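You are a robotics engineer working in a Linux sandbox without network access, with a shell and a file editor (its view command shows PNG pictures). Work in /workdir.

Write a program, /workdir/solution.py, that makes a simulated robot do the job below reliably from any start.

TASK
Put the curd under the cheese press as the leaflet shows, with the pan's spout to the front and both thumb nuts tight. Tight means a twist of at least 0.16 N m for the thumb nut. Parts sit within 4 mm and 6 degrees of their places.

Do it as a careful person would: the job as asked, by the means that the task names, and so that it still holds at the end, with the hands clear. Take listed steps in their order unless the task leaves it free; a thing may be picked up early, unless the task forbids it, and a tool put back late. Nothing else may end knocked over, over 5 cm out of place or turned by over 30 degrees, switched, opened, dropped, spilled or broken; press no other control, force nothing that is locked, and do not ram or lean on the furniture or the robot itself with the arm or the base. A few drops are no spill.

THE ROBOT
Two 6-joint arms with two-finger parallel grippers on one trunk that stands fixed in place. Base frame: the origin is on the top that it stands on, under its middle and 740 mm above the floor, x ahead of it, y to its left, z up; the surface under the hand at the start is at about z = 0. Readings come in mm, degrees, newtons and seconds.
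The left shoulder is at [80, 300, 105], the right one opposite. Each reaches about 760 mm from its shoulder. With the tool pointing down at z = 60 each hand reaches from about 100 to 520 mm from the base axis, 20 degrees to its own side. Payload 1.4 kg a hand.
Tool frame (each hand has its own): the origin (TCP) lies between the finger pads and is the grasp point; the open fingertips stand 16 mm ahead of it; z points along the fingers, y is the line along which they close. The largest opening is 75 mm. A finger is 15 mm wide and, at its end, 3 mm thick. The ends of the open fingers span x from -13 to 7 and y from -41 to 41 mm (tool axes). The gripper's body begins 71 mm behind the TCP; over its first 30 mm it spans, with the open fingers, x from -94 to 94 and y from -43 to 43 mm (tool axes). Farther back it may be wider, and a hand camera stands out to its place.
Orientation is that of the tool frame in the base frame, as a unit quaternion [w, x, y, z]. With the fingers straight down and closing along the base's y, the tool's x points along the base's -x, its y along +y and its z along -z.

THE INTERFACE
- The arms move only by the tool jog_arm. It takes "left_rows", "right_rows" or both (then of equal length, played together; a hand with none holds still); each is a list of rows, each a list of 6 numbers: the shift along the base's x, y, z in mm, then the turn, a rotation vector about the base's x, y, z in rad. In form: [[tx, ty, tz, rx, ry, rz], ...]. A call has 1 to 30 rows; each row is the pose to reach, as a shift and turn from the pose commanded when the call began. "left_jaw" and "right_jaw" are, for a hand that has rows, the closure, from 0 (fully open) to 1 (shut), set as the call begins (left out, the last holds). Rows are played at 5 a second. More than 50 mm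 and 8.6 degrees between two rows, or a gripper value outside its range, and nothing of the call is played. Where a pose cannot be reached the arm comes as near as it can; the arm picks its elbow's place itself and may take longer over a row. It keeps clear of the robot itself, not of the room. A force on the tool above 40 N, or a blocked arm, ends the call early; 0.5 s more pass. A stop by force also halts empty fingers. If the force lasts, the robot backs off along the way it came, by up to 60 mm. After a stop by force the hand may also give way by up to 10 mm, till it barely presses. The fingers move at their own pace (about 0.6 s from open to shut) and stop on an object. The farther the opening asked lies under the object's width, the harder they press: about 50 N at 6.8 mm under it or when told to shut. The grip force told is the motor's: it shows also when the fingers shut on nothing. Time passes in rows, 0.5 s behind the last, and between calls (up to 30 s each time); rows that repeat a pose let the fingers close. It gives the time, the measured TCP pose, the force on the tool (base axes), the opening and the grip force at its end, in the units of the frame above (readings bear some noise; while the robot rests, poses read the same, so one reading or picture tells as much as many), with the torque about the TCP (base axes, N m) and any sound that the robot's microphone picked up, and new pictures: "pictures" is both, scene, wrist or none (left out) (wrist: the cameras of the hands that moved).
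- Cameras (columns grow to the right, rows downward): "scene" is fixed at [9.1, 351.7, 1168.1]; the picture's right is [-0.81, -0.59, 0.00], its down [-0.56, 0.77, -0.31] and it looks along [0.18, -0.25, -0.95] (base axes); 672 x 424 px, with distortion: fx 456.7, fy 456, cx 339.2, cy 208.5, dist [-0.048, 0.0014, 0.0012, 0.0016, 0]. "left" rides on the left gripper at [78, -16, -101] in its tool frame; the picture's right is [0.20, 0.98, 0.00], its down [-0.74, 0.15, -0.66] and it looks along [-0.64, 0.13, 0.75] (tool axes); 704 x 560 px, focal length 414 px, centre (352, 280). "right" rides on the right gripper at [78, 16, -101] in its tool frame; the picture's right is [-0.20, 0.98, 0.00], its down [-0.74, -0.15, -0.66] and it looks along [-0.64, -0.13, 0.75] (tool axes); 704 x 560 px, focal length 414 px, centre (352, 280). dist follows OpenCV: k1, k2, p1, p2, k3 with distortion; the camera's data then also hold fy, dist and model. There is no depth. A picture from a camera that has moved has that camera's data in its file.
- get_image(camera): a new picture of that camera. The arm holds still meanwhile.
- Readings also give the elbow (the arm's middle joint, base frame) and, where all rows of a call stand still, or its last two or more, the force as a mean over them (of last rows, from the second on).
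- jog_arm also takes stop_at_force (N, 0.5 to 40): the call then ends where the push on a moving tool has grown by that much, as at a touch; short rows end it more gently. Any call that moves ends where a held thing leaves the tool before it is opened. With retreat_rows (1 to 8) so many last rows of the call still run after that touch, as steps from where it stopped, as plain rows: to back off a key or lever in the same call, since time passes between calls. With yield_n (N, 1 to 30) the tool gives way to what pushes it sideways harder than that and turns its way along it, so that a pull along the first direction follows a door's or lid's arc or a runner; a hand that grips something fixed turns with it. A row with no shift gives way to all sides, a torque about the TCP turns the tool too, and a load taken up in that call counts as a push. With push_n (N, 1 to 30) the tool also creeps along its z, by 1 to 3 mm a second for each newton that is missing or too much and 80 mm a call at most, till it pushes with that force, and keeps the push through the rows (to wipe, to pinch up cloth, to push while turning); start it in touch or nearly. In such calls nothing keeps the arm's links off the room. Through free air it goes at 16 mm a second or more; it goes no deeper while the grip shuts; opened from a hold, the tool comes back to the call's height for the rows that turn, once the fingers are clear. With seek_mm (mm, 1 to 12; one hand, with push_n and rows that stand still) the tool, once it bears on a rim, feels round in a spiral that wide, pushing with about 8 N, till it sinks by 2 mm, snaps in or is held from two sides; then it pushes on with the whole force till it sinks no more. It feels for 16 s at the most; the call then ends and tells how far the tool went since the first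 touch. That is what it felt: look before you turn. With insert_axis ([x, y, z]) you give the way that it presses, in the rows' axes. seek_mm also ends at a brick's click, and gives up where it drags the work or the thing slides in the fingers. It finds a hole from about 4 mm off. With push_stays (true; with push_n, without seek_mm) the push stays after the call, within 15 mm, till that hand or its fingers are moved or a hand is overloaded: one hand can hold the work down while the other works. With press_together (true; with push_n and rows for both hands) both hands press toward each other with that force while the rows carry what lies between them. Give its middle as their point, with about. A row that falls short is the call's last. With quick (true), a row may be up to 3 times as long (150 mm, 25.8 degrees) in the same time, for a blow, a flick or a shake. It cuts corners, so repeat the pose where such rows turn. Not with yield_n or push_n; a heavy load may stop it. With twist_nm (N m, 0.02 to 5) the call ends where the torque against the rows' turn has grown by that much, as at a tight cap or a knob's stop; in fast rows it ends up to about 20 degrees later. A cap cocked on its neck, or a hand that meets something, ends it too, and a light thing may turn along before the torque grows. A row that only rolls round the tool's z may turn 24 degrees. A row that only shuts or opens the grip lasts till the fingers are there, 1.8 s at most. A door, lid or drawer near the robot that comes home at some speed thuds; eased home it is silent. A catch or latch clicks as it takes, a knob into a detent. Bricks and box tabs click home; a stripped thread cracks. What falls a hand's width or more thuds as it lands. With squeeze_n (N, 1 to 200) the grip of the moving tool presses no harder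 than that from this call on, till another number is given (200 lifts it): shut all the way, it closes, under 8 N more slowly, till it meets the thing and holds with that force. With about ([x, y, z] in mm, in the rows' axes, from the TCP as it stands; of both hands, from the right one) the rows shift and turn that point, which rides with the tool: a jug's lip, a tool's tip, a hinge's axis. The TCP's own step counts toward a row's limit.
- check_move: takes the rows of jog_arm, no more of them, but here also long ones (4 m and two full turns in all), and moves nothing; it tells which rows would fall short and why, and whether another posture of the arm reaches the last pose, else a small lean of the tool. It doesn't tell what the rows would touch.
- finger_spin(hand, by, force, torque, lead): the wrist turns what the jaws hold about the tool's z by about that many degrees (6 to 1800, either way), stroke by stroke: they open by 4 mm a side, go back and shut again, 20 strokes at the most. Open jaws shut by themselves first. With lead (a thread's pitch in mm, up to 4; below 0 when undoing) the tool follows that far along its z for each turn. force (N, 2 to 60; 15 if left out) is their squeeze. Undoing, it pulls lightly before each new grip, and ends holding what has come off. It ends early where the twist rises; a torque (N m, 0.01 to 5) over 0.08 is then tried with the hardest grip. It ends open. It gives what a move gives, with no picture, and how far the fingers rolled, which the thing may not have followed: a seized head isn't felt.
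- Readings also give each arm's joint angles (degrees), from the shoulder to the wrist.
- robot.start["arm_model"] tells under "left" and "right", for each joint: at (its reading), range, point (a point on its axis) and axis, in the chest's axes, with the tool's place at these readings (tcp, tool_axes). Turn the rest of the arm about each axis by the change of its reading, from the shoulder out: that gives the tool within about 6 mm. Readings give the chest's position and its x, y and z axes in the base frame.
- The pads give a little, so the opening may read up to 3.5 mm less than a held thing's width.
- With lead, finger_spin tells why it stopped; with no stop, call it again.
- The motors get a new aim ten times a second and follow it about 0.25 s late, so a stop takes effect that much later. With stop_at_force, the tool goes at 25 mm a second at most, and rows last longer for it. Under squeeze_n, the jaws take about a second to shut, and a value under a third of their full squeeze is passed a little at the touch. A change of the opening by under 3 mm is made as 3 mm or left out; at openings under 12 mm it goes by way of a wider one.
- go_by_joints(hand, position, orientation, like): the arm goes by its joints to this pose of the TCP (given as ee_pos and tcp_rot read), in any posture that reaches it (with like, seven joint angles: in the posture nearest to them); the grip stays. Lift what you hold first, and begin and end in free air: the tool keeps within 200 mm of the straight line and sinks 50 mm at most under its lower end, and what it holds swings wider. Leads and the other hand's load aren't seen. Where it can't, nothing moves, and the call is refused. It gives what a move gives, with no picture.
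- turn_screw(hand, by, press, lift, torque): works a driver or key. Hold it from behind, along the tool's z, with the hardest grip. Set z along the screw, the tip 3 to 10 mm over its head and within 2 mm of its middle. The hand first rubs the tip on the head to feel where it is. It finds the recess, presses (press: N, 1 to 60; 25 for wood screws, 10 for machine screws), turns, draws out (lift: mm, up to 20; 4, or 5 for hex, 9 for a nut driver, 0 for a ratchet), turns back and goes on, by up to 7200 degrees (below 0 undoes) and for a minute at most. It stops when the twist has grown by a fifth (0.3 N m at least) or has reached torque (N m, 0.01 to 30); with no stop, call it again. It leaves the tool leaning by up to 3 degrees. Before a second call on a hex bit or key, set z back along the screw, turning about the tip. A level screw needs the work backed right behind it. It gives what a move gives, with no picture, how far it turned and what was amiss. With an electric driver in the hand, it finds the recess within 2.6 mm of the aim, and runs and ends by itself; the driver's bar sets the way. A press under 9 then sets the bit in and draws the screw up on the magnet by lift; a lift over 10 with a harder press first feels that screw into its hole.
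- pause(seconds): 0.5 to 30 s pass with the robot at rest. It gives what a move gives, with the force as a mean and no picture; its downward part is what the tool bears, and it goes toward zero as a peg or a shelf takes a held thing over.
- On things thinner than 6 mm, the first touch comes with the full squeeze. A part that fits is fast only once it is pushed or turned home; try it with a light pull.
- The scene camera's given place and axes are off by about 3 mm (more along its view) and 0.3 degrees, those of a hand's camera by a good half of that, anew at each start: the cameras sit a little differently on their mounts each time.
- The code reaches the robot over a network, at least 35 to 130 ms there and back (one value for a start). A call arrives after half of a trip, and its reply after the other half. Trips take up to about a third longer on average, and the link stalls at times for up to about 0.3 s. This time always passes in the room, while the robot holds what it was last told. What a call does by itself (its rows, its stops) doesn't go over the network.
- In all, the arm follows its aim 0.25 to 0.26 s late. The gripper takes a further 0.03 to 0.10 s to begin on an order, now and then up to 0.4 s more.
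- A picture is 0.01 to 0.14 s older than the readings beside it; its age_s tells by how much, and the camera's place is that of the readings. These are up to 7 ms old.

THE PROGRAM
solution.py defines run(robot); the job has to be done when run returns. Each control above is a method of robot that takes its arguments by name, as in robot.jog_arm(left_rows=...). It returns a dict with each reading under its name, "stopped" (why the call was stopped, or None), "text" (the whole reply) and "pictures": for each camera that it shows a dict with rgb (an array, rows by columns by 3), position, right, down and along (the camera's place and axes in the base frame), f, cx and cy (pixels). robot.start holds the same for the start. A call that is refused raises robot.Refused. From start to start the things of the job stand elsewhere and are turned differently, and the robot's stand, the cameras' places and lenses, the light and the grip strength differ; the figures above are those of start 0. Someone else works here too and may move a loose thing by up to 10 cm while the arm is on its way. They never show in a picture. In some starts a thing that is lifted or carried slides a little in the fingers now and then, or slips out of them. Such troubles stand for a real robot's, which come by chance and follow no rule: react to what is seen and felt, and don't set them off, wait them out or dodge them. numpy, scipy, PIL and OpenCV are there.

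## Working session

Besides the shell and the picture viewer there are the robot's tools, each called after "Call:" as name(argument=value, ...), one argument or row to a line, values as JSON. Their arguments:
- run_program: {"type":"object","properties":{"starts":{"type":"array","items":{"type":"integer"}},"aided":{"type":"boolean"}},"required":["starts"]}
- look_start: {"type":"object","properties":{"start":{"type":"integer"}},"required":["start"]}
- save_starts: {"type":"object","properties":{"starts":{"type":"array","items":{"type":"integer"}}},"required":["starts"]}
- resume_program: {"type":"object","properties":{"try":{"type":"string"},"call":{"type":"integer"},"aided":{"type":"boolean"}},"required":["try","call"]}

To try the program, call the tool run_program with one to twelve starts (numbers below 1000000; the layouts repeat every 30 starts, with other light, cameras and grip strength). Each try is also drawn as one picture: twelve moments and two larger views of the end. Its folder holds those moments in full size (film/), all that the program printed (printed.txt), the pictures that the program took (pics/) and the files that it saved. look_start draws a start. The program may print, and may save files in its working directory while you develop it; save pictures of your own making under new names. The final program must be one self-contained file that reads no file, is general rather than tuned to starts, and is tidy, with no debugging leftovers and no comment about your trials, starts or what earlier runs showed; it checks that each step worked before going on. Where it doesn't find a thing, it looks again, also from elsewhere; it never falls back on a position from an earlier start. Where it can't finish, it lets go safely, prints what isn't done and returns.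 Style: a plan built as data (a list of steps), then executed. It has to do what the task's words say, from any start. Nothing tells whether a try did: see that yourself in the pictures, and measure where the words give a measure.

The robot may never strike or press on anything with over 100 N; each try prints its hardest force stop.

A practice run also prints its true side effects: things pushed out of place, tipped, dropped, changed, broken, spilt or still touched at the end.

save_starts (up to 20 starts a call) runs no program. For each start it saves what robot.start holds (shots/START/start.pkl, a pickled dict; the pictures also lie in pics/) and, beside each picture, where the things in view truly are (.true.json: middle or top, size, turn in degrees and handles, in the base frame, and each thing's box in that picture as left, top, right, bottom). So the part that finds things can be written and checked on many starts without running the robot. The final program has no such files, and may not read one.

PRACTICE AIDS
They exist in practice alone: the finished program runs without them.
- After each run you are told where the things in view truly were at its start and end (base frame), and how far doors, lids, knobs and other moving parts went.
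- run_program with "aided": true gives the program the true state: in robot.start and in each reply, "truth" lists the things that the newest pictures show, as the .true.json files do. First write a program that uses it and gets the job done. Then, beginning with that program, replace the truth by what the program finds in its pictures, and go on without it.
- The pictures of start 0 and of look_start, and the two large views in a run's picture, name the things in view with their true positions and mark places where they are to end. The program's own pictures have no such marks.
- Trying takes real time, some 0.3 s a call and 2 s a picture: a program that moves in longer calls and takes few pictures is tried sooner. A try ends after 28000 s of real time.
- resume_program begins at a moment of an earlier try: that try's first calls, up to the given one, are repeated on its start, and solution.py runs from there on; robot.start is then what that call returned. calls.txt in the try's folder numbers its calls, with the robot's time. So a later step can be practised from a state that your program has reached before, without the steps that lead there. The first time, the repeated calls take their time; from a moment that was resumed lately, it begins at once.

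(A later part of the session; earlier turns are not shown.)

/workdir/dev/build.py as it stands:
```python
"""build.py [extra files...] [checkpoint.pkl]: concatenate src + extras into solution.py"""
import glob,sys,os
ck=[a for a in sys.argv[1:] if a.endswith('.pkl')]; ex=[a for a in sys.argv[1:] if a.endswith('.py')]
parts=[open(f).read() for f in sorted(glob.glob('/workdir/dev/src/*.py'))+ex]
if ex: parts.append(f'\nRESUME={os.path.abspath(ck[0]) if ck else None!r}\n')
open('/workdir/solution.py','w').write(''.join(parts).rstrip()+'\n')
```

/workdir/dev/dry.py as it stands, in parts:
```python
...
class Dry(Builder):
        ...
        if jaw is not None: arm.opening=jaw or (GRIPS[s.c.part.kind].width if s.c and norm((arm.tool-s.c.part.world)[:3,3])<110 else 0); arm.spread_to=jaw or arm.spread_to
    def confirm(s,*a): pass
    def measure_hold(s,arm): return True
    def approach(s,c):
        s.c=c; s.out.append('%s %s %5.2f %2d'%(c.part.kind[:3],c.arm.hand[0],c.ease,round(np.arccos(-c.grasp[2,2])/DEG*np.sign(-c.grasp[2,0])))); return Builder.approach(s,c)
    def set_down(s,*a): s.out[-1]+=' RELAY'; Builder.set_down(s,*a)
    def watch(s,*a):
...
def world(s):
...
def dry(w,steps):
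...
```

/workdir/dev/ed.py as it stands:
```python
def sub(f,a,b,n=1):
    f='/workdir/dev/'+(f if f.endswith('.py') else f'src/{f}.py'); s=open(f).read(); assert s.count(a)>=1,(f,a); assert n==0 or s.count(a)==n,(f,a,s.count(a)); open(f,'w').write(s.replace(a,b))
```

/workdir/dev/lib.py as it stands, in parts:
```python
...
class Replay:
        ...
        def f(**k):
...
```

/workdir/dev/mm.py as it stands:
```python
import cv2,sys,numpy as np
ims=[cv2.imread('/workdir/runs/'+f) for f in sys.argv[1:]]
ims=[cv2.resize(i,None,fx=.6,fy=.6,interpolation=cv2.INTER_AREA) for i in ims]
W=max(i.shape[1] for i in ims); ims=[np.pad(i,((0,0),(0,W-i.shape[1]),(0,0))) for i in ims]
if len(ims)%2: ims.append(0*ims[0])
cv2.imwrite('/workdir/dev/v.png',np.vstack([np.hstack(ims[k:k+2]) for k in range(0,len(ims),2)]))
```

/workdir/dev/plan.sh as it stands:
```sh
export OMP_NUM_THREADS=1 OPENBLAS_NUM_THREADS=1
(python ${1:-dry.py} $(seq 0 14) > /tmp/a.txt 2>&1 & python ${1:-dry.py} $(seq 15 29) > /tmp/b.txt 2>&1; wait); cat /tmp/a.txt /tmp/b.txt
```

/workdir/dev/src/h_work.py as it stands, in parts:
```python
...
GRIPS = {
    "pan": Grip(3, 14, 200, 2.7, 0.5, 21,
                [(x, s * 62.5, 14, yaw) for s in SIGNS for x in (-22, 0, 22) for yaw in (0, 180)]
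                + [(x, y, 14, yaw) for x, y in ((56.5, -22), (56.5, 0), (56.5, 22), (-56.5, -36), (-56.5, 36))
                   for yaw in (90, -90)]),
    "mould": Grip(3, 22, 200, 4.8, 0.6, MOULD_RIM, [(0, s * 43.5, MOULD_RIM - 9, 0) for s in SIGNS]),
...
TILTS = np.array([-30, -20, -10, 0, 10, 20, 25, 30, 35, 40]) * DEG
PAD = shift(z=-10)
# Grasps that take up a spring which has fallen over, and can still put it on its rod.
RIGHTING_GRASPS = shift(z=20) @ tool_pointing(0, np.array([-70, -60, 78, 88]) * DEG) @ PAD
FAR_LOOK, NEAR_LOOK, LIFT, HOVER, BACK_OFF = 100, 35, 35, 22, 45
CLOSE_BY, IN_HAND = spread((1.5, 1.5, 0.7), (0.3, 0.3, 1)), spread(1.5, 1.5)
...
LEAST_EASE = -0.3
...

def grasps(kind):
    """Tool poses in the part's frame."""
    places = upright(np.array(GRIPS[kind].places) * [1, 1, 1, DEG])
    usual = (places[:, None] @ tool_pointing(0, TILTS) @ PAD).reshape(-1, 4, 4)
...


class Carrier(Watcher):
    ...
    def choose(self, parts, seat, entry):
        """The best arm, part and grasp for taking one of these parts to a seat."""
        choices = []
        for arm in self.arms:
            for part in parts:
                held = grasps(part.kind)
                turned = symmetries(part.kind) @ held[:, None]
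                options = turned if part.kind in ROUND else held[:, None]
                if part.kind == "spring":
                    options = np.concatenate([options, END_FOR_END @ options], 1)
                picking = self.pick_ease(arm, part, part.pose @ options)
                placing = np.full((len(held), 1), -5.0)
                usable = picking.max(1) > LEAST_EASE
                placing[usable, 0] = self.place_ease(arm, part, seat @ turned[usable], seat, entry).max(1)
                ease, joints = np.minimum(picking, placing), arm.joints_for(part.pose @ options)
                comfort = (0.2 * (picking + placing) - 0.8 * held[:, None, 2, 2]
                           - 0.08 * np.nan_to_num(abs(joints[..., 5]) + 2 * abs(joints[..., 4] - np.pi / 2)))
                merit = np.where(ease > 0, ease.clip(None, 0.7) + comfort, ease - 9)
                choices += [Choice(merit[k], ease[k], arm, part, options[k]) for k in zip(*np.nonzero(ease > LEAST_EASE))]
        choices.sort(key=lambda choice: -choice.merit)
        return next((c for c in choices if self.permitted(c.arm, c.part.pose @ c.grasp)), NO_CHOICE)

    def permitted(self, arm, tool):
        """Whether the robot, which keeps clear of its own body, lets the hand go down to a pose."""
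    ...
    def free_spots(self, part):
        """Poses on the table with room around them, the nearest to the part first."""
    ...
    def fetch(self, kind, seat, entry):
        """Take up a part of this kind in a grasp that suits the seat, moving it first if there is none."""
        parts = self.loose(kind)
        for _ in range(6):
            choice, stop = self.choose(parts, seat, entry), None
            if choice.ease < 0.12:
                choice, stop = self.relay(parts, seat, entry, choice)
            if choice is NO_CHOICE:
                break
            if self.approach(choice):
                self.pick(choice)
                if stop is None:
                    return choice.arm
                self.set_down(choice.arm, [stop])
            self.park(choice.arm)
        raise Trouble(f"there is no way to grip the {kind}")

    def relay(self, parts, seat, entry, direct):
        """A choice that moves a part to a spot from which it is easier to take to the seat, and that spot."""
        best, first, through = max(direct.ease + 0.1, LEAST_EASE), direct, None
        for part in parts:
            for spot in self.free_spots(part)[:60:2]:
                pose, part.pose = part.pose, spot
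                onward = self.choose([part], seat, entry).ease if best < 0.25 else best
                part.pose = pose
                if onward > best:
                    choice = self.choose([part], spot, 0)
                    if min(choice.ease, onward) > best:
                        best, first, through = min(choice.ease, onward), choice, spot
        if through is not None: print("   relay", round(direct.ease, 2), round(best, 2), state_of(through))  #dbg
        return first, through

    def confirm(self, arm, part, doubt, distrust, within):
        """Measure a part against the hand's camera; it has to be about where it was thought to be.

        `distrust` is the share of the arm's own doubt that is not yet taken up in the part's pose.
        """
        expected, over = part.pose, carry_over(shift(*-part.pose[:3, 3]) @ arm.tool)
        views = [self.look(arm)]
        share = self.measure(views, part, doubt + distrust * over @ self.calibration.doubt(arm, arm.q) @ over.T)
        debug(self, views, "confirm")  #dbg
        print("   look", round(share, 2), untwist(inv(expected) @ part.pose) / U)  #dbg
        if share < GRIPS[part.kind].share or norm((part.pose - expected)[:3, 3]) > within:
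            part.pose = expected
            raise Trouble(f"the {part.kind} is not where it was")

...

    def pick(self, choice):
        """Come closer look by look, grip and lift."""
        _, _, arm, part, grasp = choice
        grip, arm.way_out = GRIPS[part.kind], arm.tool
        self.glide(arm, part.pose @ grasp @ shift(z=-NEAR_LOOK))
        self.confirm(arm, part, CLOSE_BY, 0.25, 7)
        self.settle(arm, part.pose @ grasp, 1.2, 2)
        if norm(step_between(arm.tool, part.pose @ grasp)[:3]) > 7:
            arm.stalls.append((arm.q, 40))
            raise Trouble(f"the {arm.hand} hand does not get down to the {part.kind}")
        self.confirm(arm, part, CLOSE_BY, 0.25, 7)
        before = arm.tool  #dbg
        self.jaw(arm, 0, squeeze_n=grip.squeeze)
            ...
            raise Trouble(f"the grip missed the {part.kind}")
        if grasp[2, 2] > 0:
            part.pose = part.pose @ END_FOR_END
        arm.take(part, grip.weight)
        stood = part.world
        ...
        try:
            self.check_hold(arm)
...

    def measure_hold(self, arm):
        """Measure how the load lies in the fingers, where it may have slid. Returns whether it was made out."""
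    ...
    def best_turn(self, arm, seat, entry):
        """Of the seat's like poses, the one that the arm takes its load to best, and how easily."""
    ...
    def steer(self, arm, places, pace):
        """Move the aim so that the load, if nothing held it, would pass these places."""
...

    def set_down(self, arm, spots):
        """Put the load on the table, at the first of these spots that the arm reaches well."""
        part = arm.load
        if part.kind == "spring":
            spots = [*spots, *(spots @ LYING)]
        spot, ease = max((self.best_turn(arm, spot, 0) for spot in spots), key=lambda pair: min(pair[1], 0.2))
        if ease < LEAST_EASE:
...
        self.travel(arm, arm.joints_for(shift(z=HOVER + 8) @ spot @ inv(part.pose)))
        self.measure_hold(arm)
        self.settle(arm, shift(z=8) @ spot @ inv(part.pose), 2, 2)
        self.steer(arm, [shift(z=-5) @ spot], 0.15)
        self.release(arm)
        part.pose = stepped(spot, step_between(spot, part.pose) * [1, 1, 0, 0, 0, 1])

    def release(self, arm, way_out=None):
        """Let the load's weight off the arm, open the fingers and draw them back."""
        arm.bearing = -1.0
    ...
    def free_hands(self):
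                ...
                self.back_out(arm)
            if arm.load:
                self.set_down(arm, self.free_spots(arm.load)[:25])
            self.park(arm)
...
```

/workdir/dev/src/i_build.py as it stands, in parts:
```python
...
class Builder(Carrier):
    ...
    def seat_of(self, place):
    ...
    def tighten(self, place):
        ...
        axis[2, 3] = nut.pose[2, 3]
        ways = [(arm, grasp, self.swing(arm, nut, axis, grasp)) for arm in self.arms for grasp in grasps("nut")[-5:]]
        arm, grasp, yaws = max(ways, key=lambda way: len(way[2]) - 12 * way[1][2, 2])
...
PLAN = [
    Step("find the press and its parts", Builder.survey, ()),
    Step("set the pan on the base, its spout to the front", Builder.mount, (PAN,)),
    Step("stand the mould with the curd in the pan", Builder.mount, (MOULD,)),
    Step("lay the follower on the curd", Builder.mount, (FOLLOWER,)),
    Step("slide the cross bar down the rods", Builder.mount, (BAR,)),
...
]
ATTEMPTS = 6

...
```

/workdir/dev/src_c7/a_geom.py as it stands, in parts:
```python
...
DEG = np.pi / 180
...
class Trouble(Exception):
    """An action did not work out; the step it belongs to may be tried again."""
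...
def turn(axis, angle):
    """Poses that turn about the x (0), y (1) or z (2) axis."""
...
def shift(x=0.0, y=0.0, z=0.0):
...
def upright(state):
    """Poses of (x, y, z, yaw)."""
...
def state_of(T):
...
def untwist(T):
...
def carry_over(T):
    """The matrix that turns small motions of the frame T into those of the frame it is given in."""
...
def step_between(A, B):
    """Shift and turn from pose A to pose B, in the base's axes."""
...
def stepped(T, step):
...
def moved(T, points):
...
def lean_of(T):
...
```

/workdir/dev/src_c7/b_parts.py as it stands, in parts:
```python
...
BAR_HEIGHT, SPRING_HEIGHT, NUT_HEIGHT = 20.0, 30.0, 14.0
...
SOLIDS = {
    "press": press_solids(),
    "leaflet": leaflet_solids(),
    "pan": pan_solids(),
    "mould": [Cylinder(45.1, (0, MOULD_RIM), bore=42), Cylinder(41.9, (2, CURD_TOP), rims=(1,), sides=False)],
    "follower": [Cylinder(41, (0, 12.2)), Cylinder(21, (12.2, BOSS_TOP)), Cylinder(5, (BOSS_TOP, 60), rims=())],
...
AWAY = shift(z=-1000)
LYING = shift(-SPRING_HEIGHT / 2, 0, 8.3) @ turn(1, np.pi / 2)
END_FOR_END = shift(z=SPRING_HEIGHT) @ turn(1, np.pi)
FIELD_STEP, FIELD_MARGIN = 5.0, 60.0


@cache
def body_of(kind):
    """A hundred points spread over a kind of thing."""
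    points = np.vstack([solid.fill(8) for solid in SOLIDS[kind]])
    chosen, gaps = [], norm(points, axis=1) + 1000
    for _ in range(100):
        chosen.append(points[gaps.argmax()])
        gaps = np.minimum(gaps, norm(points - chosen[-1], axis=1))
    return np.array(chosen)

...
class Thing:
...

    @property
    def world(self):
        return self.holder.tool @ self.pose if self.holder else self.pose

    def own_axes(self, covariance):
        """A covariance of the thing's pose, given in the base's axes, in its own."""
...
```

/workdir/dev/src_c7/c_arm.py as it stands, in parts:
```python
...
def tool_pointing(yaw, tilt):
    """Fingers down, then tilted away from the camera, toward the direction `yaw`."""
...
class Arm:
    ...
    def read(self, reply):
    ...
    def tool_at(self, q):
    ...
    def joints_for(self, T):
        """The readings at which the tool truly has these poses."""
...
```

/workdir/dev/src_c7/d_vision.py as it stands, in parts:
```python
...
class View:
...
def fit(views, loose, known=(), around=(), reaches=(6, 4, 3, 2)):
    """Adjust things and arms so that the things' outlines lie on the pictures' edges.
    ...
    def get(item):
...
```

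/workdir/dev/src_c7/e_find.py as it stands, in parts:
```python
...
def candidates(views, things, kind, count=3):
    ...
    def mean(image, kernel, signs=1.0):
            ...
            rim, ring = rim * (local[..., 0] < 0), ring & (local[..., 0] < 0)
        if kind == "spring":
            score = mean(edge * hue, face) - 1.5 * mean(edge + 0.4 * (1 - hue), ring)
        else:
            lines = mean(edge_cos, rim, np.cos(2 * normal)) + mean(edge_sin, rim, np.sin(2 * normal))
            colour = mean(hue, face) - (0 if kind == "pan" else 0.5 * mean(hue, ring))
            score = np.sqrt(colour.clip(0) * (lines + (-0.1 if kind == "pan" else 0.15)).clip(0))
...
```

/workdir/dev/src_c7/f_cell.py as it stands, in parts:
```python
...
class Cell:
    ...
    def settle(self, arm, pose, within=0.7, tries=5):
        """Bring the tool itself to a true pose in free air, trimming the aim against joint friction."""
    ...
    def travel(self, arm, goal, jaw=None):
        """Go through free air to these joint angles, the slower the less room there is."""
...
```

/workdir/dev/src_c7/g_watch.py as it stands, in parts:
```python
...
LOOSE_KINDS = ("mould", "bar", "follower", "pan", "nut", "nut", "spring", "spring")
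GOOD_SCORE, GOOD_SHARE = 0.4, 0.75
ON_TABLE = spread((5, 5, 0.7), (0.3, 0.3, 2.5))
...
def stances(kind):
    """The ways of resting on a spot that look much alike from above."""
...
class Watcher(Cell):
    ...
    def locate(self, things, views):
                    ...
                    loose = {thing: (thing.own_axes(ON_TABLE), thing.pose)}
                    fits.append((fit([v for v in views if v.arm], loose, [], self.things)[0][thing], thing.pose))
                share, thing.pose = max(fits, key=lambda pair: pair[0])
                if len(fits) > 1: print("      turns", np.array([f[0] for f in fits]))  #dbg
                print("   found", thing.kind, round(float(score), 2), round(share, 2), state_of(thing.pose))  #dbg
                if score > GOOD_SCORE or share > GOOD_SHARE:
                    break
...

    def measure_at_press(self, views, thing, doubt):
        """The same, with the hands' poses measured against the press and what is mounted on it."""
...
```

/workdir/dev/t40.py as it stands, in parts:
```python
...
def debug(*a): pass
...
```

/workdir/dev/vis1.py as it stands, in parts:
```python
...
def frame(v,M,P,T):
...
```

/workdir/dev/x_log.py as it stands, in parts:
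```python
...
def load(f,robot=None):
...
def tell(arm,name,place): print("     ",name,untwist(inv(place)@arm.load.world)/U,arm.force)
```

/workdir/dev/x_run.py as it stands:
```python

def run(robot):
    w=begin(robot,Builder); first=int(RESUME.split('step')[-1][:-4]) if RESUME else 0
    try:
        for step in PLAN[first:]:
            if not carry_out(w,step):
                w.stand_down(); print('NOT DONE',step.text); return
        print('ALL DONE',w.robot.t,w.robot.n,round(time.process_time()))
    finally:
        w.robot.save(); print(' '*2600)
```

```bash
cd /workdir/dev; cat > /tmp/e.py <<'E'
from ed import sub
sub('b_parts','''LYING = shift(-SPRING_HEIGHT / 2, 0, 8.3) @ turn(1, np.pi / 2)
END_FOR_END = shift(z=SPRING_HEIGHT) @ turn(1, np.pi)
FIELD_STEP, FIELD_MARGIN = 5.0, 60.0

''','''FIELD_STEP, FIELD_MARGIN = 5.0, 60.0


def tipped(kind, degrees):
    """The pose of a round part that is tipped over so far and touches the table, its middle over the origin."""
    if not degrees:
        return np.eye(4)
    barrel, angle = SOLIDS[kind][0], degrees * DEG
    height = barrel.radius * abs(np.sin(angle)) + np.ptp(barrel.z) / 2 * abs(np.cos(angle))
    return shift(z=height) @ turn(1, angle) @ shift(z=-np.mean(barrel.z))

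''')
sub('b_parts','''    def own_axes(self''','''    @property
    def fallen(self):
        return lean_of(self.world) > 40 * DEG

    def own_axes(self''')
sub('f_cell','''        if arm.load:
            poses = arm.tool_at(joints) @ arm.load.pose''','''        if arm.load and not arm.load.fallen:
            poses = arm.tool_at(joints) @ arm.load.pose''')
sub('g_watch','''    if kind == "spring":
        return np.array([np.eye(4), *turn(2, np.arange(0, 180, 12) * DEG) @ LYING])
    return''','''    if kind == "spring":
        return np.array([np.eye(4), *turn(2, np.arange(0, 180, 12) * DEG) @ tipped(kind, 90)])
    if kind == "nut":
        return np.array([np.eye(4), tipped(kind, 180), *turn(2, np.arange(0, 360, 15) * DEG) @ tipped(kind, 90)])
    return''')
sub('g_watch','''                    fits.append((fit([v for v in views if v.arm], loose, [], self.things)[0][thing], thing.pose))
''','''                    share = fit([v for v in views if v.arm], loose, [], self.things)[0][thing]
                    fits.append((share - CLEAR_LEAD * thing.fallen, thing.pose))
''')
sub('g_watch','''if score > GOOD_SCORE or share > GOOD_SHARE:''','''if score > GOOD_SCORE or share + CLEAR_LEAD * thing.fallen > GOOD_SHARE:''')
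sub('g_watch','GOOD_SCORE, GOOD_SHARE = 0.4, 0.75','GOOD_SCORE, GOOD_SHARE, CLEAR_LEAD = 0.4, 0.75, 0.1')
sub('g_watch','''    def measure_at_press(''','''    def lies_otherwise(self, views, thing, doubt, share):
        """Whether another way of resting near the thing's spot fits clearly better; if so, it is taken."""
        seen, fits = thing.pose, []
        spot = shift(*moved(seen, thing.body).mean(0)[:2])
        for thing.pose in spot @ stances(thing.kind):
            fits.append((self.measure(views, thing, doubt + ON_TABLE), thing.pose))
        best, pose = max(fits, key=lambda pair: pair[0])
        print("      stances", np.array([f[0] for f in fits]), round(lean_of(pose) / DEG))  #dbg
        better = best > max(share, 0.5) + CLEAR_LEAD
        thing.pose = pose if better else seen
        return better

    def measure_at_press(''')

sub('h_work','''# Grasps that take up a spring which has fallen over, and can still put it on its rod.
RIGHTING_GRASPS = shift(z=20) @ tool_pointing(0, np.array([-70, -60, 78, 88]) * DEG) @ PAD
''','''# Grasps (height, tilt in degrees) for a small part that has fallen over. A spring can go on its rod in
# them. A nut is turned back in stages: from upside down onto its rim, and from there onto its hub.
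RIGHTING_GRASPS = {
    "spring": [(20, tilt) for tilt in (-70, -60, 78, 88)],
    "nut": [(4, tilt) for tilt in (-135, 146, 150)] + [(9.5, tilt) for tilt in (-85, -70, 70, 85)],
}
# How far tipped, in degrees, they may be let go; they then drop to the next lower quarter turn.
RELEASE_TIPS = {"spring": (0, 90), "nut": (0, 45, 101, 180)}
''')
sub('h_work','''def grasps(kind):
    """Tool poses in the part's frame."""
    places = upright(np.array(GRIPS[kind].places) * [1, 1, 1, DEG])
    usual = (places[:, None] @ tool_pointing(0, TILTS) @ PAD).reshape(-1, 4, 4)
    return np.array([*usual, *RIGHTING_GRASPS]) if kind == "spring" else usual
''','''def grasps(part):
    """Tool poses in the part's frame."""
    if part.fallen:
        return np.array([shift(z=z) @ tool_pointing(0, tilt * DEG) @ PAD for z, tilt in RIGHTING_GRASPS[part.kind]])
    places = upright(np.array(GRIPS[part.kind].places) * [1, 1, 1, DEG])
    return (places[:, None] @ tool_pointing(0, TILTS) @ PAD).reshape(-1, 4, 4)


def righted(part):
    """How a part is to be held over a spot of the table, so that it gets nearer to standing upright."""
    tips = RELEASE_TIPS.get(part.kind, ())
    return tipped(part.kind, max((tip for tip in tips if tip < lean_of(part.pose) / DEG - 20), default=0))
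''')
sub('i_build','grasps("nut")[-5:]','grasps(nut)[-5:]')
sub('h_work','''                held = grasps(part.kind)
''','''                held = grasps(part)
''')
sub('h_work','''                if part.kind == "spring":
                    options = np.concatenate([options, END_FOR_END @ options], 1)''','''                if part.kind == "spring" and part.fallen:
                    options = np.concatenate([options, tipped("spring", 180) @ options], 1)''')
sub('h_work','''        if grasp[2, 2] > 0:
            part.pose = part.pose @ END_FOR_END''','''        if part.kind == "spring" and grasp[2, 2] > 0:
            part.pose = part.pose @ tipped("spring", 180)''')
sub('h_work','''        for _ in range(6):
            choice, stop = self.choose(parts, seat, entry), None''','''        for _ in range(8):
            choice, stop = self.choose([p for p in parts if kind != "nut" or not p.fallen], seat, entry), None''')
sub('h_work','choice = self.choose([part], spot, 0)','choice = self.choose([part], spot @ righted(part), 0)')
a=open('src/h_work.py').read(); i=a.index('    def confirm('); j=a.index('    def pick(self')
a=a[:i]+'''    def hand_doubt(self, arm, part):
        """The covariance of a part's pose, in the base's axes, that comes from the errors of the arm that looks."""
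        over = carry_over(shift(*-part.pose[:3, 3]) @ arm.tool)
        return over @ self.calibration.doubt(arm, arm.q) @ over.T

    def approach(self, choice):
        """Bring the open hand over a part and look. Returns whether the hand may go on down."""
        _, _, arm, part, grasp = choice
        print("   pick", part.kind, arm.hand, round(choice.ease, 2), "tilt", round(np.arccos(-grasp[2, 2]) / DEG), grasp[:3, 3], state_of(part.pose), round(lean_of(part.pose) / DEG))  #dbg
        self.travel(arm, arm.joints_for(part.pose @ grasp @ shift(z=-FAR_LOOK)), jaw=GRIPS[part.kind].opening)
        expected, views, doubt = part.pose, [self.look(arm)], ON_TABLE + self.hand_doubt(arm, part)
        share = self.measure(views, part, doubt)
        debug(self, views, "confirm")  #dbg
        print("   look", round(share, 2), untwist(inv(expected) @ part.pose) / U)  #dbg
        if share < GOOD_SHARE and part.kind in RIGHTING_GRASPS and self.lies_otherwise(views, part, doubt, share):
            return False
        if share < GRIPS[part.kind].share or norm((part.pose - expected)[:3, 3]) > 18:
            part.pose = AWAY
            arm.stalls.append((arm.q, 60))
            raise Trouble(f"the {part.kind} is not where it was")
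        return self.permitted(arm, part.pose @ grasp)

    def confirm(self, arm, part):
        """Measure a part from close by; it has to be where it was last seen."""
        expected, views = part.pose, [self.look(arm)]
        share = self.measure(views, part, CLOSE_BY + self.hand_doubt(arm, part) / 4)
        debug(self, views, "confirm")  #dbg
        print("   look", round(share, 2), untwist(inv(expected) @ part.pose) / U)  #dbg
        if share < GRIPS[part.kind].share or norm((part.pose - expected)[:3, 3]) > 7:
            part.pose = expected
            raise Trouble(f"the {part.kind} is not where it was")

'''+a[j:]
a=a.replace('self.confirm(arm, part, CLOSE_BY, 0.25, 7)','self.confirm(arm, part)')
i=a.index('    def set_down('); j=a.index('    def release(')
a=a[:i]+'''    def set_down(self, arm, spots):
        """Put the load on the table, as upright as may be, at the first of these spots that the arm reaches well."""
        part = arm.load
        ways = [(*self.best_turn(arm, spot @ tipped(part.kind, tip), 0), spot @ tipped(part.kind, tip // 90 * 90))
                for tip in RELEASE_TIPS.get(part.kind, (0,)) for spot in spots]
        pose, ease, rest = max(ways, key=lambda way: min(way[1], 0))
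        if ease < LEAST_EASE:
            raise Trouble(f"there is no room to set the {part.kind} down")
        self.travel(arm, arm.joints_for(shift(z=HOVER + 8) @ pose @ inv(part.pose)))
        self.measure_hold(arm)
        self.settle(arm, shift(z=8) @ pose @ inv(part.pose), 2, 2)
        self.steer(arm, [shift(z=-5) @ pose], 0.15)
        tell(arm, "set", pose)  #dbg
        self.release(arm)
        part.pose = stepped(rest, step_between(pose, part.pose) * [1, 1, 0, 0, 0, 1])

'''+a[j:]
open('src/h_work.py','w').write(a)
sub('i_build','ATTEMPTS = 6','ATTEMPTS = 8')
sub('dry.py','''    def confirm(s,*a): pass
''','''    def confirm(s,*a): pass
    def look(s,*a): pass
    def measure(s,*a): return 1.0
    def hand_doubt(s,*a): return 0
''')
sub('t72.py','@LYING','@tipped("spring",90)')
E
PYTHONPATH=. python /tmp/e.py; grep -n "LYING\|END_FOR" src/*
cat > t76.py <<'E'
from dry import *
rng=np.random.default_rng(int(sys.argv[1]))
for s in map(int,sys.argv[1:]):
    w=world(s); t0=time.time()
    for st in PLAN[1:7]:
        p=st.arguments[0]; t=[t for t in w.things if t.kind==p.kind and not t.place]
        if t: t[0].pose=w.seat_of(p); t[0].place=p
    t=[t for t in w.things if t.kind=='nut'][s%2]; t.pose=t.pose@tipped('nut',180)
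    dry(w,PLAN[7:9])
    print(s,w.out,round(time.time()-t0),flush=True)
E
time bash plan.sh t76.py
```

```text
0 ['nut l  0.38 40', 'nut l  0.30 150 RELAY', 'nut l  0.42 70 RELAY', 'nut l  0.41 30'] 6
1 ['nut l  0.39 35', 'nut l  0.30 150 RELAY', 'nut l  0.41 85 RELAY', 'nut l  0.41 30'] 3
2 ['nut l  0.38 40', 'nut l  0.30 150 RELAY', 'nut l  0.33 85 RELAY', 'nut l  0.41 30'] 4
3 ['nut l  0.39 35', 'nut l  0.29 150 RELAY', 'nut l -0.12 85 RELAY', 'nut l  0.41 30'] 7
4 ['nut l  0.41 30', 'nut l  0.29 150 RELAY', 'nut l  0.44 85 RELAY', 'nut l  0.41 30'] 6
5 ['nut l  0.59  0 RELAY', 'nut r  0.38 40', 'nut l  0.30 150 RELAY', 'nut l  0.64 85 RELAY', 'nut r  0.39 35'] 4
6 ['nut l  0.38 40', 'nut l  0.30 150 RELAY', '!! there is no way to grip the nut'] 8
7 ['nut r  0.39 35', 'nut l  0.30 150 RELAY', 'nut l  0.64 85 RELAY', 'nut r  0.41 30'] 3
8 ['nut l  0.39 35', 'nut l  0.30 150 RELAY', 'nut l  0.64 85 RELAY', 'nut l  0.41 30'] 3
9 ['nut l  0.27 150 RELAY', 'nut l  0.59  0 RELAY', 'nut r  0.39 35', 'nut l  0.21 85 RELAY', 'nut l  0.41 30'] 12
10 ['nut r  0.38 40', 'nut l  0.29 150 RELAY', 'nut l  0.34 70 RELAY', 'nut r  0.41 30'] 3
11 ['nut l  0.59  0 RELAY', 'nut r  0.41 30', 'nut l  0.30 150 RELAY', 'nut l  0.33 85 RELAY', 'nut l  0.41 30'] 4
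12 ['nut l  0.38 40', 'nut l  0.30 150 RELAY', 'nut l  0.33 85 RELAY', 'nut l  0.43 25'] 3
13 ['nut r  0.38 40', 'nut l  0.29 150 RELAY', 'nut l  0.64 85 RELAY', 'nut l  0.41 30'] 4
14 ['nut l  0.38 40', 'nut l  0.30 150 RELAY', 'nut l  0.38 70 RELAY', 'nut l  0.43 25'] 4
15 ['nut r  0.41 30', 'nut l  0.30 150 RELAY', '!! there is no way to grip the nut'] 6
16 ['nut l  0.38 40', 'nut l  0.30 150 RELAY', 'nut l  0.64 85 RELAY', 'nut l  0.41 30'] 5
17 ['nut l  0.41 30', 'nut l  0.29 150 RELAY', 'nut l  0.39 85 RELAY', 'nut l  0.41 30'] 3
18 ['nut l  0.30 150 RELAY', 'nut l -0.13 85 RELAY', 'nut l  0.39 35'] 5
19 ['nut r  0.39 35', 'nut l  0.29 150 RELAY', 'nut l  0.64 85 RELAY', 'nut l  0.39 35'] 3
20 ['nut l  0.38 40', 'nut l  0.30 150 RELAY', 'nut l  0.28 85 RELAY', 'nut l  0.41 30'] 3
21 ['nut l  0.39 35', 'nut l  0.29 150 RELAY', 'nut l  0.37 85 RELAY', 'nut l  0.41 30'] 3
22 ['nut l  0.30 150 RELAY', 'nut l  0.64 85 RELAY', 'nut l  0.38 40'] 2
23 ['nut l  0.38 40', 'nut l  0.30 150 RELAY', 'nut l  0.57 70 RELAY', 'nut l  0.43 25'] 3
24 ['nut l  0.39 35', 'nut l  0.29 150 RELAY', 'nut l  0.64 85 RELAY', 'nut l  0.43 25'] 3
25 ['nut l  0.39 35', 'nut l  0.29 150 RELAY', 'nut l  0.07 85 RELAY', 'nut l  0.41 30'] 6
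26 ['nut l  0.29 150 RELAY', 'nut l  0.64 85 RELAY', 'nut l  0.39 35'] 2
27 ['nut l  0.38 40', 'nut l  0.29 150 RELAY', '!! there is no way to grip the nut'] 4
28 ['nut l  0.38 40', 'nut l  0.29 150 RELAY', 'nut l  0.33 85 RELAY', 'nut l  0.41 30'] 3
29 ['nut l  0.38 40', 'nut l  0.29 150 RELAY', '!! there is no way to grip the nut'] 4
real	1m14.812s
user	1m59.177s
sys	0m11.503s
```

```bash
cd /workdir/dev; cat > /tmp/e.py <<'E'
from ed import sub
sub('h_work','''def righted(part):
    """How a part is to be held over a spot of the table, so that it gets nearer to standing upright."""
    tips = RELEASE_TIPS.get(part.kind, ())
    return tipped(part.kind, max((tip for tip in tips if tip < lean_of(part.pose) / DEG - 20), default=0))
''','''def releases(kind):
    """The ways of letting a part go over a spot, the upright one first: how it is held, and how it comes to rest."""
    return [(tipped(kind, tip), tipped(kind, tip // 90 * 90)) for tip in RELEASE_TIPS.get(kind, (0,))]


def righting(part):
    """The release that brings a part one stage nearer to standing upright."""
    ways = releases(part.kind)
    return [ways[0], *(way for way in ways if lean_of(way[0]) < lean_of(part.pose) - 20 * DEG)][-1]
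''')
sub('h_work','''            for spot in self.free_spots(part)[:60:2]:
                pose, part.pose = part.pose, spot
                onward = self.choose([part], seat, entry).ease if best < 0.25 else best
                part.pose = pose
                if onward > best:
                    choice = self.choose([part], spot @ righted(part), 0)''','''            held, rest = righting(part)
            for spot in self.free_spots(part)[:60:1 if part.fallen else 2]:
                pose, part.pose = part.pose, spot @ rest
                goal = (spot @ righting(part)[0], 0) if part.fallen else (seat, entry)
                onward = self.choose([part], *goal).ease if best < 0.25 else best
                part.pose = pose
                if onward > best:
                    choice = self.choose([part], spot @ held, 0)''')
sub('h_work','''        ways = [(*self.best_turn(arm, spot @ tipped(part.kind, tip), 0), spot @ tipped(part.kind, tip // 90 * 90))
                for tip in RELEASE_TIPS.get(part.kind, (0,)) for spot in spots]''','''        ways = [(*self.best_turn(arm, spot @ held, 0), spot @ rest)
                for held, rest in releases(part.kind) for spot in spots]''')
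sub('h_work','"nut": (0, 45, 101, 180)','"nut": (0, 50, 101, 180)')
sub('h_work','(-85, -70, 70, 85)]','(-88, -75, -60, 60, 75, 88)]')
E
PYTHONPATH=. python /tmp/e.py; time bash plan.sh t76.py | cut -c1-130
```

```text
0 ['nut l  0.38 40', 'nut l  0.29 150 RELAY', 'nut l  0.39 75 RELAY', 'nut l  0.43 25'] 5
1 ['nut l  0.39 35', 'nut l  0.30 150 RELAY', 'nut l  0.35 88 RELAY', 'nut l  0.41 30'] 3
2 ['nut l  0.38 40', 'nut l  0.30 150 RELAY', 'nut l  0.74 75 RELAY', 'nut l  0.41 30'] 3
3 ['nut l  0.39 35', 'nut l  0.30 150 RELAY', 'nut l  0.69 88 RELAY', 'nut l  0.43 25'] 3
4 ['nut l  0.41 30', 'nut l  0.30 150 RELAY', 'nut l  0.69 88 RELAY', 'nut l  0.41 30'] 4
5 ['nut l  0.59  0 RELAY', 'nut r  0.41 30', 'nut l  0.30 150 RELAY', 'nut l  0.69 88 RELAY', 'nut r  0.39 35'] 4
6 ['nut l  0.38 40', 'nut l  0.30 150 RELAY', 'nut l  0.65 75 RELAY', 'nut r  0.39 35'] 3
7 ['nut r  0.39 35', 'nut l  0.30 150 RELAY', 'nut l  0.69 88 RELAY', 'nut r  0.41 30'] 3
8 ['nut l  0.39 35', 'nut l  0.29 150 RELAY', 'nut l  0.68 88 RELAY', 'nut l  0.41 30'] 3
9 ['nut l  0.59  0 RELAY', 'nut r  0.39 35', 'nut l  0.29 150 RELAY', 'nut l  0.69 88 RELAY', 'nut l  0.41 30'] 3
10 ['nut r  0.38 40', 'nut l  0.29 150 RELAY', 'nut l  0.32 88 RELAY', 'nut r  0.41 30'] 3
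11 ['nut l  0.59  0 RELAY', 'nut r  0.41 30', 'nut l  0.30 150 RELAY', 'nut l  0.69 88 RELAY', 'nut l  0.41 30'] 4
12 ['nut l  0.38 40', 'nut l  0.30 150 RELAY', 'nut l  0.43 -75 RELAY', 'nut l  0.41 30'] 4
13 ['nut r  0.38 40', 'nut l  0.30 150 RELAY', 'nut l  0.69 88 RELAY', 'nut l  0.41 30'] 3
14 ['nut l  0.38 40', 'nut l  0.29 150 RELAY', 'nut l  0.66 75 RELAY', 'nut l  0.43 25'] 3
15 ['nut r  0.41 30', 'nut l  0.30 150 RELAY', 'nut l  0.38 88 RELAY', 'nut r  0.41 30'] 5
16 ['nut l  0.38 40', 'nut l  0.30 150 RELAY', 'nut l  0.69 88 RELAY', 'nut l  0.41 30'] 3
17 ['nut l  0.41 30', 'nut l  0.30 150 RELAY', 'nut l  0.69 88 RELAY', 'nut l  0.41 30'] 3
18 ['nut l  0.29 150 RELAY', 'nut l  0.50 88 RELAY', 'nut l  0.39 35'] 2
19 ['nut r  0.39 35', 'nut l  0.29 150 RELAY', 'nut l  0.69 88 RELAY', 'nut l  0.39 35'] 3
20 ['nut l  0.38 40', 'nut l  0.29 150 RELAY', 'nut l  0.32 88 RELAY', 'nut l  0.41 30'] 3
21 ['nut l  0.39 35', 'nut l  0.30 150 RELAY', 'nut l  0.35 88 RELAY', 'nut l  0.41 30'] 3
22 ['nut l  0.30 150 RELAY', 'nut l  0.69 88 RELAY', 'nut l  0.38 40'] 2
23 ['nut l  0.38 40', 'nut l  0.30 150 RELAY', 'nut l  0.41 75 RELAY', 'nut l  0.41 30'] 3
24 ['nut l  0.39 35', 'nut l  0.30 150 RELAY', 'nut l  0.69 88 RELAY', 'nut l  0.41 30'] 3
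25 ['nut l  0.39 35', 'nut l  0.29 150 RELAY', 'nut l  0.68 88 RELAY', 'nut l  0.41 30'] 3
26 ['nut l  0.29 150 RELAY', 'nut l  0.68 75 RELAY', 'nut l  0.41 30'] 2
27 ['nut l  0.38 40', 'nut l  0.29 150 RELAY', 'nut l  0.68 88 RELAY', 'nut l  0.41 30'] 3
28 ['nut l  0.38 40', 'nut l  0.30 150 RELAY', 'nut l  0.31 88 RELAY', 'nut l  0.41 30'] 3
29 ['nut l  0.38 40', 'nut l  0.29 150 RELAY', 'nut l  0.69 88 RELAY', 'nut l  0.41 30'] 3
real	0m50.658s
user	1m23.787s
sys	0m9.343s
```

```bash
cd /workdir/dev; ls ../runs/036_start54/ck*; python build.py x_log.py x_run.py ../runs/036_start54/ck0464_step7.pkl
```

```text
../runs/036_start54/ck0000_step0.pkl
../runs/036_start54/ck0041_step1.pkl
../runs/036_start54/ck0084_step1.pkl
../runs/036_start54/ck0112_aligned.pkl
../runs/036_start54/ck0123_aligned.pkl
../runs/036_start54/ck0141_step2.pkl
../runs/036_start54/ck0164_aligned.pkl
../runs/036_start54/ck0179_aligned.pkl
../runs/036_start54/ck0194_step3.pkl
../runs/036_start54/ck0213_aligned.pkl
../runs/036_start54/ck0229_step4.pkl
../runs/036_start54/ck0256_aligned.pkl
../runs/036_start54/ck0271_step5.pkl
../runs/036_start54/ck0314_step5.pkl
../runs/036_start54/ck0336_aligned.pkl
../runs/036_start54/ck0354_step6.pkl
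../runs/036_start54/ck0404_aligned.pkl
../runs/036_start54/ck0423_step7.pkl
../runs/036_start54/ck0464_step7.pkl
../runs/036_start54/ck0495_step7.pkl
../runs/036_start54/ck0531_step7.pkl
../runs/036_start54/ck0567_step7.pkl
../runs/036_start54/ck0603_step7.pkl
```

Call:
resume_program(
  try="036_start54",
  call=464,
)

```text
start 54: the program ran to its end; ended at 1591 s after 237 calls; force stops 0; side effects: none; picture: runs/037_start54/film.png
truly, at the start (base frame, mm): whey pan middle [243.0, 301.0, 10.0], turned -67.0 degrees; curd mould middle [461.0, 84.0, 41.0], turned -119.0 degrees; wooden follower middle [449.0, -44.0, 32.0], turned 73.0 degrees; cross bar middle [501.0, 354.0, 10.0], turned -157.0 degrees; coil spring middle [418.0, -354.0, 15.0], turned 138.0 degrees; coil spring middle [466.0, -229.0, 15.0], turned -169.0 degrees; thumb nut middle [165.0, 464.0, 7.0], turned -112.0 degrees; thumb nut middle [395.0, 454.0, 7.0], turned 59.0 degrees; leaflet middle [655.0, 41.0, 133.0], turned -90.0 degrees
truly, at the end (base frame, mm): whey pan middle [281.0, 81.0, 32.0], turned -90.0 degrees; curd mould middle [294.0, 80.0, 67.0], turned -178.0 degrees; wooden follower middle [294.0, 80.0, 113.0], turned 118.0 degrees; cross bar middle [294.0, 80.0, 141.0], turned 90.0 degrees; coil spring middle [296.0, 175.0, 166.0], turned 136.0 degrees; coil spring middle [295.0, -14.0, 166.0], turned -33.0 degrees; thumb nut middle [295.0, -15.0, 189.0], turned 162.0 degrees; thumb nut middle [295.0, 175.0, 189.0], turned 97.0 degrees
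```

```bash
cd /workdir/runs; ls -d 03[67]*; grep -av "stroke \|^ *$" 037_start54/printed.txt | cut -c1-200 | head -90; ls 037_start54 | grep dbg | tr '\n' ' '
```

```text
036_start43
036_start49
036_start53
036_start54
036_start55
036_start56
037_start54
STEP start the right thumb nut 0 0 464 1
   pick nut left 0.39 tilt 35 [-5.54 -1.48 18.19] [399.56 407.62   0.     0.  ] 0
   look 0.6 [-5.88 -2.87 -2.14 -0.06  0.19 -0.01]
      stances [0.59 0.98 0.32 0.4  0.4  0.31 0.4  0.41 0.42 0.44 0.36 0.41 0.31 0.35 0.23 0.4  0.29 0.34 0.32 0.38 0.35 0.44 0.45 0.45 0.4  0.3 ] 180
   pick nut left 0.38 tilt 35 [-0.   -5.74 18.19] [162.85 463.22  -0.18   0.  ] 0
   look 0.99 [ 0.89 -0.26 -0.41 -0.06  0.03 -0.  ]
   look 0.92 [-1.21 -0.38  0.02 -0.    0.05  0.01]
   look 0.98 [-0.29 -0.1   0.45  0.01 -0.04  0.  ]
   grip 28.6 [-0.38  0.09 -0.13  0.34  0.25 -0.26] [0.6 0.  1.6]
   hold [1.04 0.96] [ 0.29  0.03  0.02 -0.07 -0.13 -0.  ]
   hold [1.08 1.  ] [ 0.01  0.09 -0.03  0.41 -0.04 -0.  ]
   align {'mou': 0.87, 'bar': 0.9, 'fol': 0.79, 'pan': 0.88, 'spr': 0.77, 'nut': 0.84, 'pre': 0.74} [-1.47  1.27  0.22 -0.35 -0.01  0.03] [array([-1.13,  1.43,  0.42]), array([-0.72,  0.69,  0.08])]
   align {'mou': 0.82, 'bar': 0.89, 'fol': 0.82, 'pan': 0.89, 'spr': 0.81, 'nut': 0.85, 'pre': 0.74} [-0.14  0.34  0.15  0.08 -0.18 -0.  ] [array([-1.42,  1.61,  0.42]), array([-0.73,  0.8 ,  0.02])]
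      over [-0.26  0.02  2.7  -0.25  0.14  0.1 ] [-0.6 -0.6 -0.3]
      down [-0.21  0.56 -7.15  0.12  0.21  0.24] [ 0.  -0.9  0.2]
      turned [ -0.33   2.18  -9.78   0.22   0.99 -46.73] [-0.1  0.5 -0.4]
      pulled [ -1.59   1.78  -8.95  -1.84   0.3  -48.14] [-2.7  0.  -8.5]
   sits {'mou': 0.7, 'bar': 0.92, 'fol': 0.6, 'pan': 0.85, 'spr': 0.88, 'nut': 0.94, 'pre': 0.74} [  0.06  -0.28   8.27   0.31  -0.52 162.35]
STEP start the left thumb nut 0 994 507 10
   relay -5.0 0.29 [371.94 440.56   0.     0.11]
   pick nut left 0.29 tilt 150 [-1.29 -4.83 -4.66] [397.94 406.33  13.06   0.6 ] 180
   look 0.86 [-0.32  1.21  0.15 -0.02 -0.    0.  ]
   look 0.92 [ 0.05  1.01 -0.32 -0.03 -0.05 -0.  ]
   look 0.95 [-0.07 -0.27 -0.19  0.02 -0.05 -0.  ]
   grip 28.1 [ 0.73  0.48  0.72 -0.03 -0.25  0.01] [-0.6  0.   0.7]
   hold [1.04 0.98] [ 0.56 -0.2   0.08  0.42 -0.12 -0.  ]
   hold [1.04 0.92] [ 0.23  0.05 -0.84 -0.58  0.7  -0.  ]
      set [-1.05  0.42  1.74  0.42  0.23  0.12] [-0.6 -0.1  1.1]
   relay -5.0 0.41 [372.19 456.66   0.     0.47]
   pick nut left 0.44 tilt 88 [-9.99  0.    9.85] [364.   440.66  14.9    0.1 ] 90
   look 0.19 [  1.28   3.95 -18.03   0.03   0.2   -0.11]
      stances [0.88 0.53 0.32 0.31 0.33 0.29 0.3  0.26 0.21 0.12 0.26 0.17 0.33 0.35 0.33 0.34 0.34 0.38 0.34 0.31 0.27 0.12 0.26 0.13 0.31 0.3 ] 0
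   pick nut left 0.41 tilt 30 [-4.33 -2.5  18.66] [349.01 443.59   0.04  -0.  ] 0
   look 0.97 [-0.1   0.2  -0.94 -0.05  0.08 -0.01]
   look 0.93 [-0.31  1.67  0.09  0.02 -0.01  0.01]
   look 0.97 [ 0.07 -0.54  0.49  0.02 -0.05  0.  ]
   grip 28.6 [ 0.34  0.1  -0.16  0.09  0.4  -0.24] [ 0.5  0.2 -0.4]
   hold [1.04 0.96] [ 0.18 -0.27  0.29 -0.26  0.04  0.  ]
   hold [1.04 0.96] [-0.15 -0.31 -0.28  1.1  -2.29 -0.  ]
   align {'mou': 0.88, 'bar': 0.83, 'fol': 0.89, 'pan': 0.82, 'nut': 0.92, 'spr': 0.86, 'pre': 0.85} [ 0.68  1.33 -0.16 -0.02 -0.41 -0.07] [array([-0.61,  0.8 ,  0.15]), array([-0.82,  0.96, -0.04])]
   align {'mou': 0.88, 'bar': 0.83, 'fol': 0.85, 'pan': 0.8, 'nut': 0.93, 'spr': 0.82, 'pre': 0.86} [ 0.3   1.01 -0.17  0.1  -0.26  0.11] [array([-1.09,  1.51,  0.53]), array([-0.82,  1.01,  0.09])]
   align {'mou': 0.89, 'bar': 0.82, 'fol': 0.87, 'pan': 0.83, 'nut': 0.92, 'spr': 0.92, 'pre': 0.86} [ 0.08  0.23  0.07 -0.02 -0.07 -0.  ] [array([-1.2 ,  1.67,  0.42]), array([-0.79,  1.06,  0.09])]
      over [-0.16  0.13  2.73  0.01  0.08  0.17] [-0.8 -0.1 -1. ]
      down [ 0.09  1.03 -7.49  0.33 -0.08  0.12] [ 0.   0.1 -0.2]
      turned [  1.51   1.41  -9.37   0.51  -0.61 -46.84] [0.4 0.2 1.5]
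      pulled [  1.09   1.23  -8.7   -1.77   0.84 -47.96] [ 0.2 -1.3 -9.2]
   sits {'mou': 0.9, 'bar': 0.81, 'fol': 0.88, 'pan': 0.83, 'nut': 0.96, 'spr': 0.86, 'pre': 0.86} [  -0.06    0.07    8.41   -0.8     0.19 -107.52]
STEP tighten the right thumb nut 0 1129 582 21
   strokes left 40 [  12. -117.]
   sits {'mou': 0.0, 'bar': 0.83, 'fol': 0.0, 'pan': 0.0, 'nut': 0.94, 'spr': 0.83, 'pre': 0.24} [ -0.16   0.06   8.44   0.34  -0.57 162.35]
      twists [0.27 0.16 0.1  0.17 0.16 0.43]
   sits {'mou': 0.0, 'bar': 0.86, 'fol': 0.0, 'pan': 0.0, 'nut': 0.94, 'spr': 0.91, 'pre': 0.64} [0.02 0.04 1.48 0.06 0.12 0.  ]
STEP tighten the left thumb nut 0 1340 634 22
   strokes left 30 [ 33. -87.]
   sits {'mou': 0.93, 'bar': 0.87, 'fol': 0.75, 'pan': 0.84, 'nut': 0.94, 'spr': 0.84, 'pre': 0.92} [  -0.04    0.05    8.33   -0.74    0.25 -107.52]
      twists [0.13 0.08 0.11 0.25 0.39]
   sits {'mou': 0.9, 'bar': 0.89, 'fol': 0.76, 'pan': 0.92, 'nut': 0.94, 'spr': 0.88, 'pre': 0.89} [ 0.04  0.03  1.23 -0.04 -0.06  0.  ]
STEP make sure that the right thumb nut is still tight 0 1551 686 24
   strokes right 35 [114. -15.]
   sits {'mou': 0.92, 'bar': 0.85, 'fol': 0.92, 'pan': 0.8, 'nut': 0.88, 'spr': 0.94, 'pre': 0.97} [-0.14 -0.02  1.35  0.05  0.03 -0.  ]
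      twists [0.55]
   sits {'mou': 0.96, 'bar': 0.87, 'fol': 0.96, 'pan': 0.8, 'nut': 0.87, 'spr': 0.92, 'pre': 0.95} [-0.05  0.02  1.32  0.04 -0.08  0.  ]
ALL DONE 1591 701 25
dbg0467confirm.jpg dbg0471confirm.jpg dbg0474confirm.jpg dbg0477confirm.jpg dbg0480hold.jpg dbg0483hold.jpg dbg0488align.jpg dbg0491align.jpg dbg0504end.jpg dbg0516confirm.jpg dbg0519confirm.jpg dbg0522confirm.jpg dbg0525hold.jpg dbg0528hold.jpg dbg0539confirm.jpg dbg0543confirm.jpg dbg0546confirm.jpg dbg0549confirm.jpg dbg0552hold.jpg dbg0556hold.jpg dbg0562align.jpg dbg0565align.jpg dbg0568align.jpg dbg0579end.jpg dbg0585end.jpg dbg0632end.jpg dbg0637end.jpg dbg0685end.jpg dbg0689end.jpg dbg0699end.jpg 
```

```bash
cd /workdir/dev; python mm.py 037_start54/dbg0522confirm.jpg 037_start54/dbg0528hold.jpg 037_start54/dbg0539confirm.jpg 037_start54/dbg0546confirm.jpg 037_start54/dbg0685end.jpg 037_start54/dbg0699end.jpg
```

```text
(no output)
```

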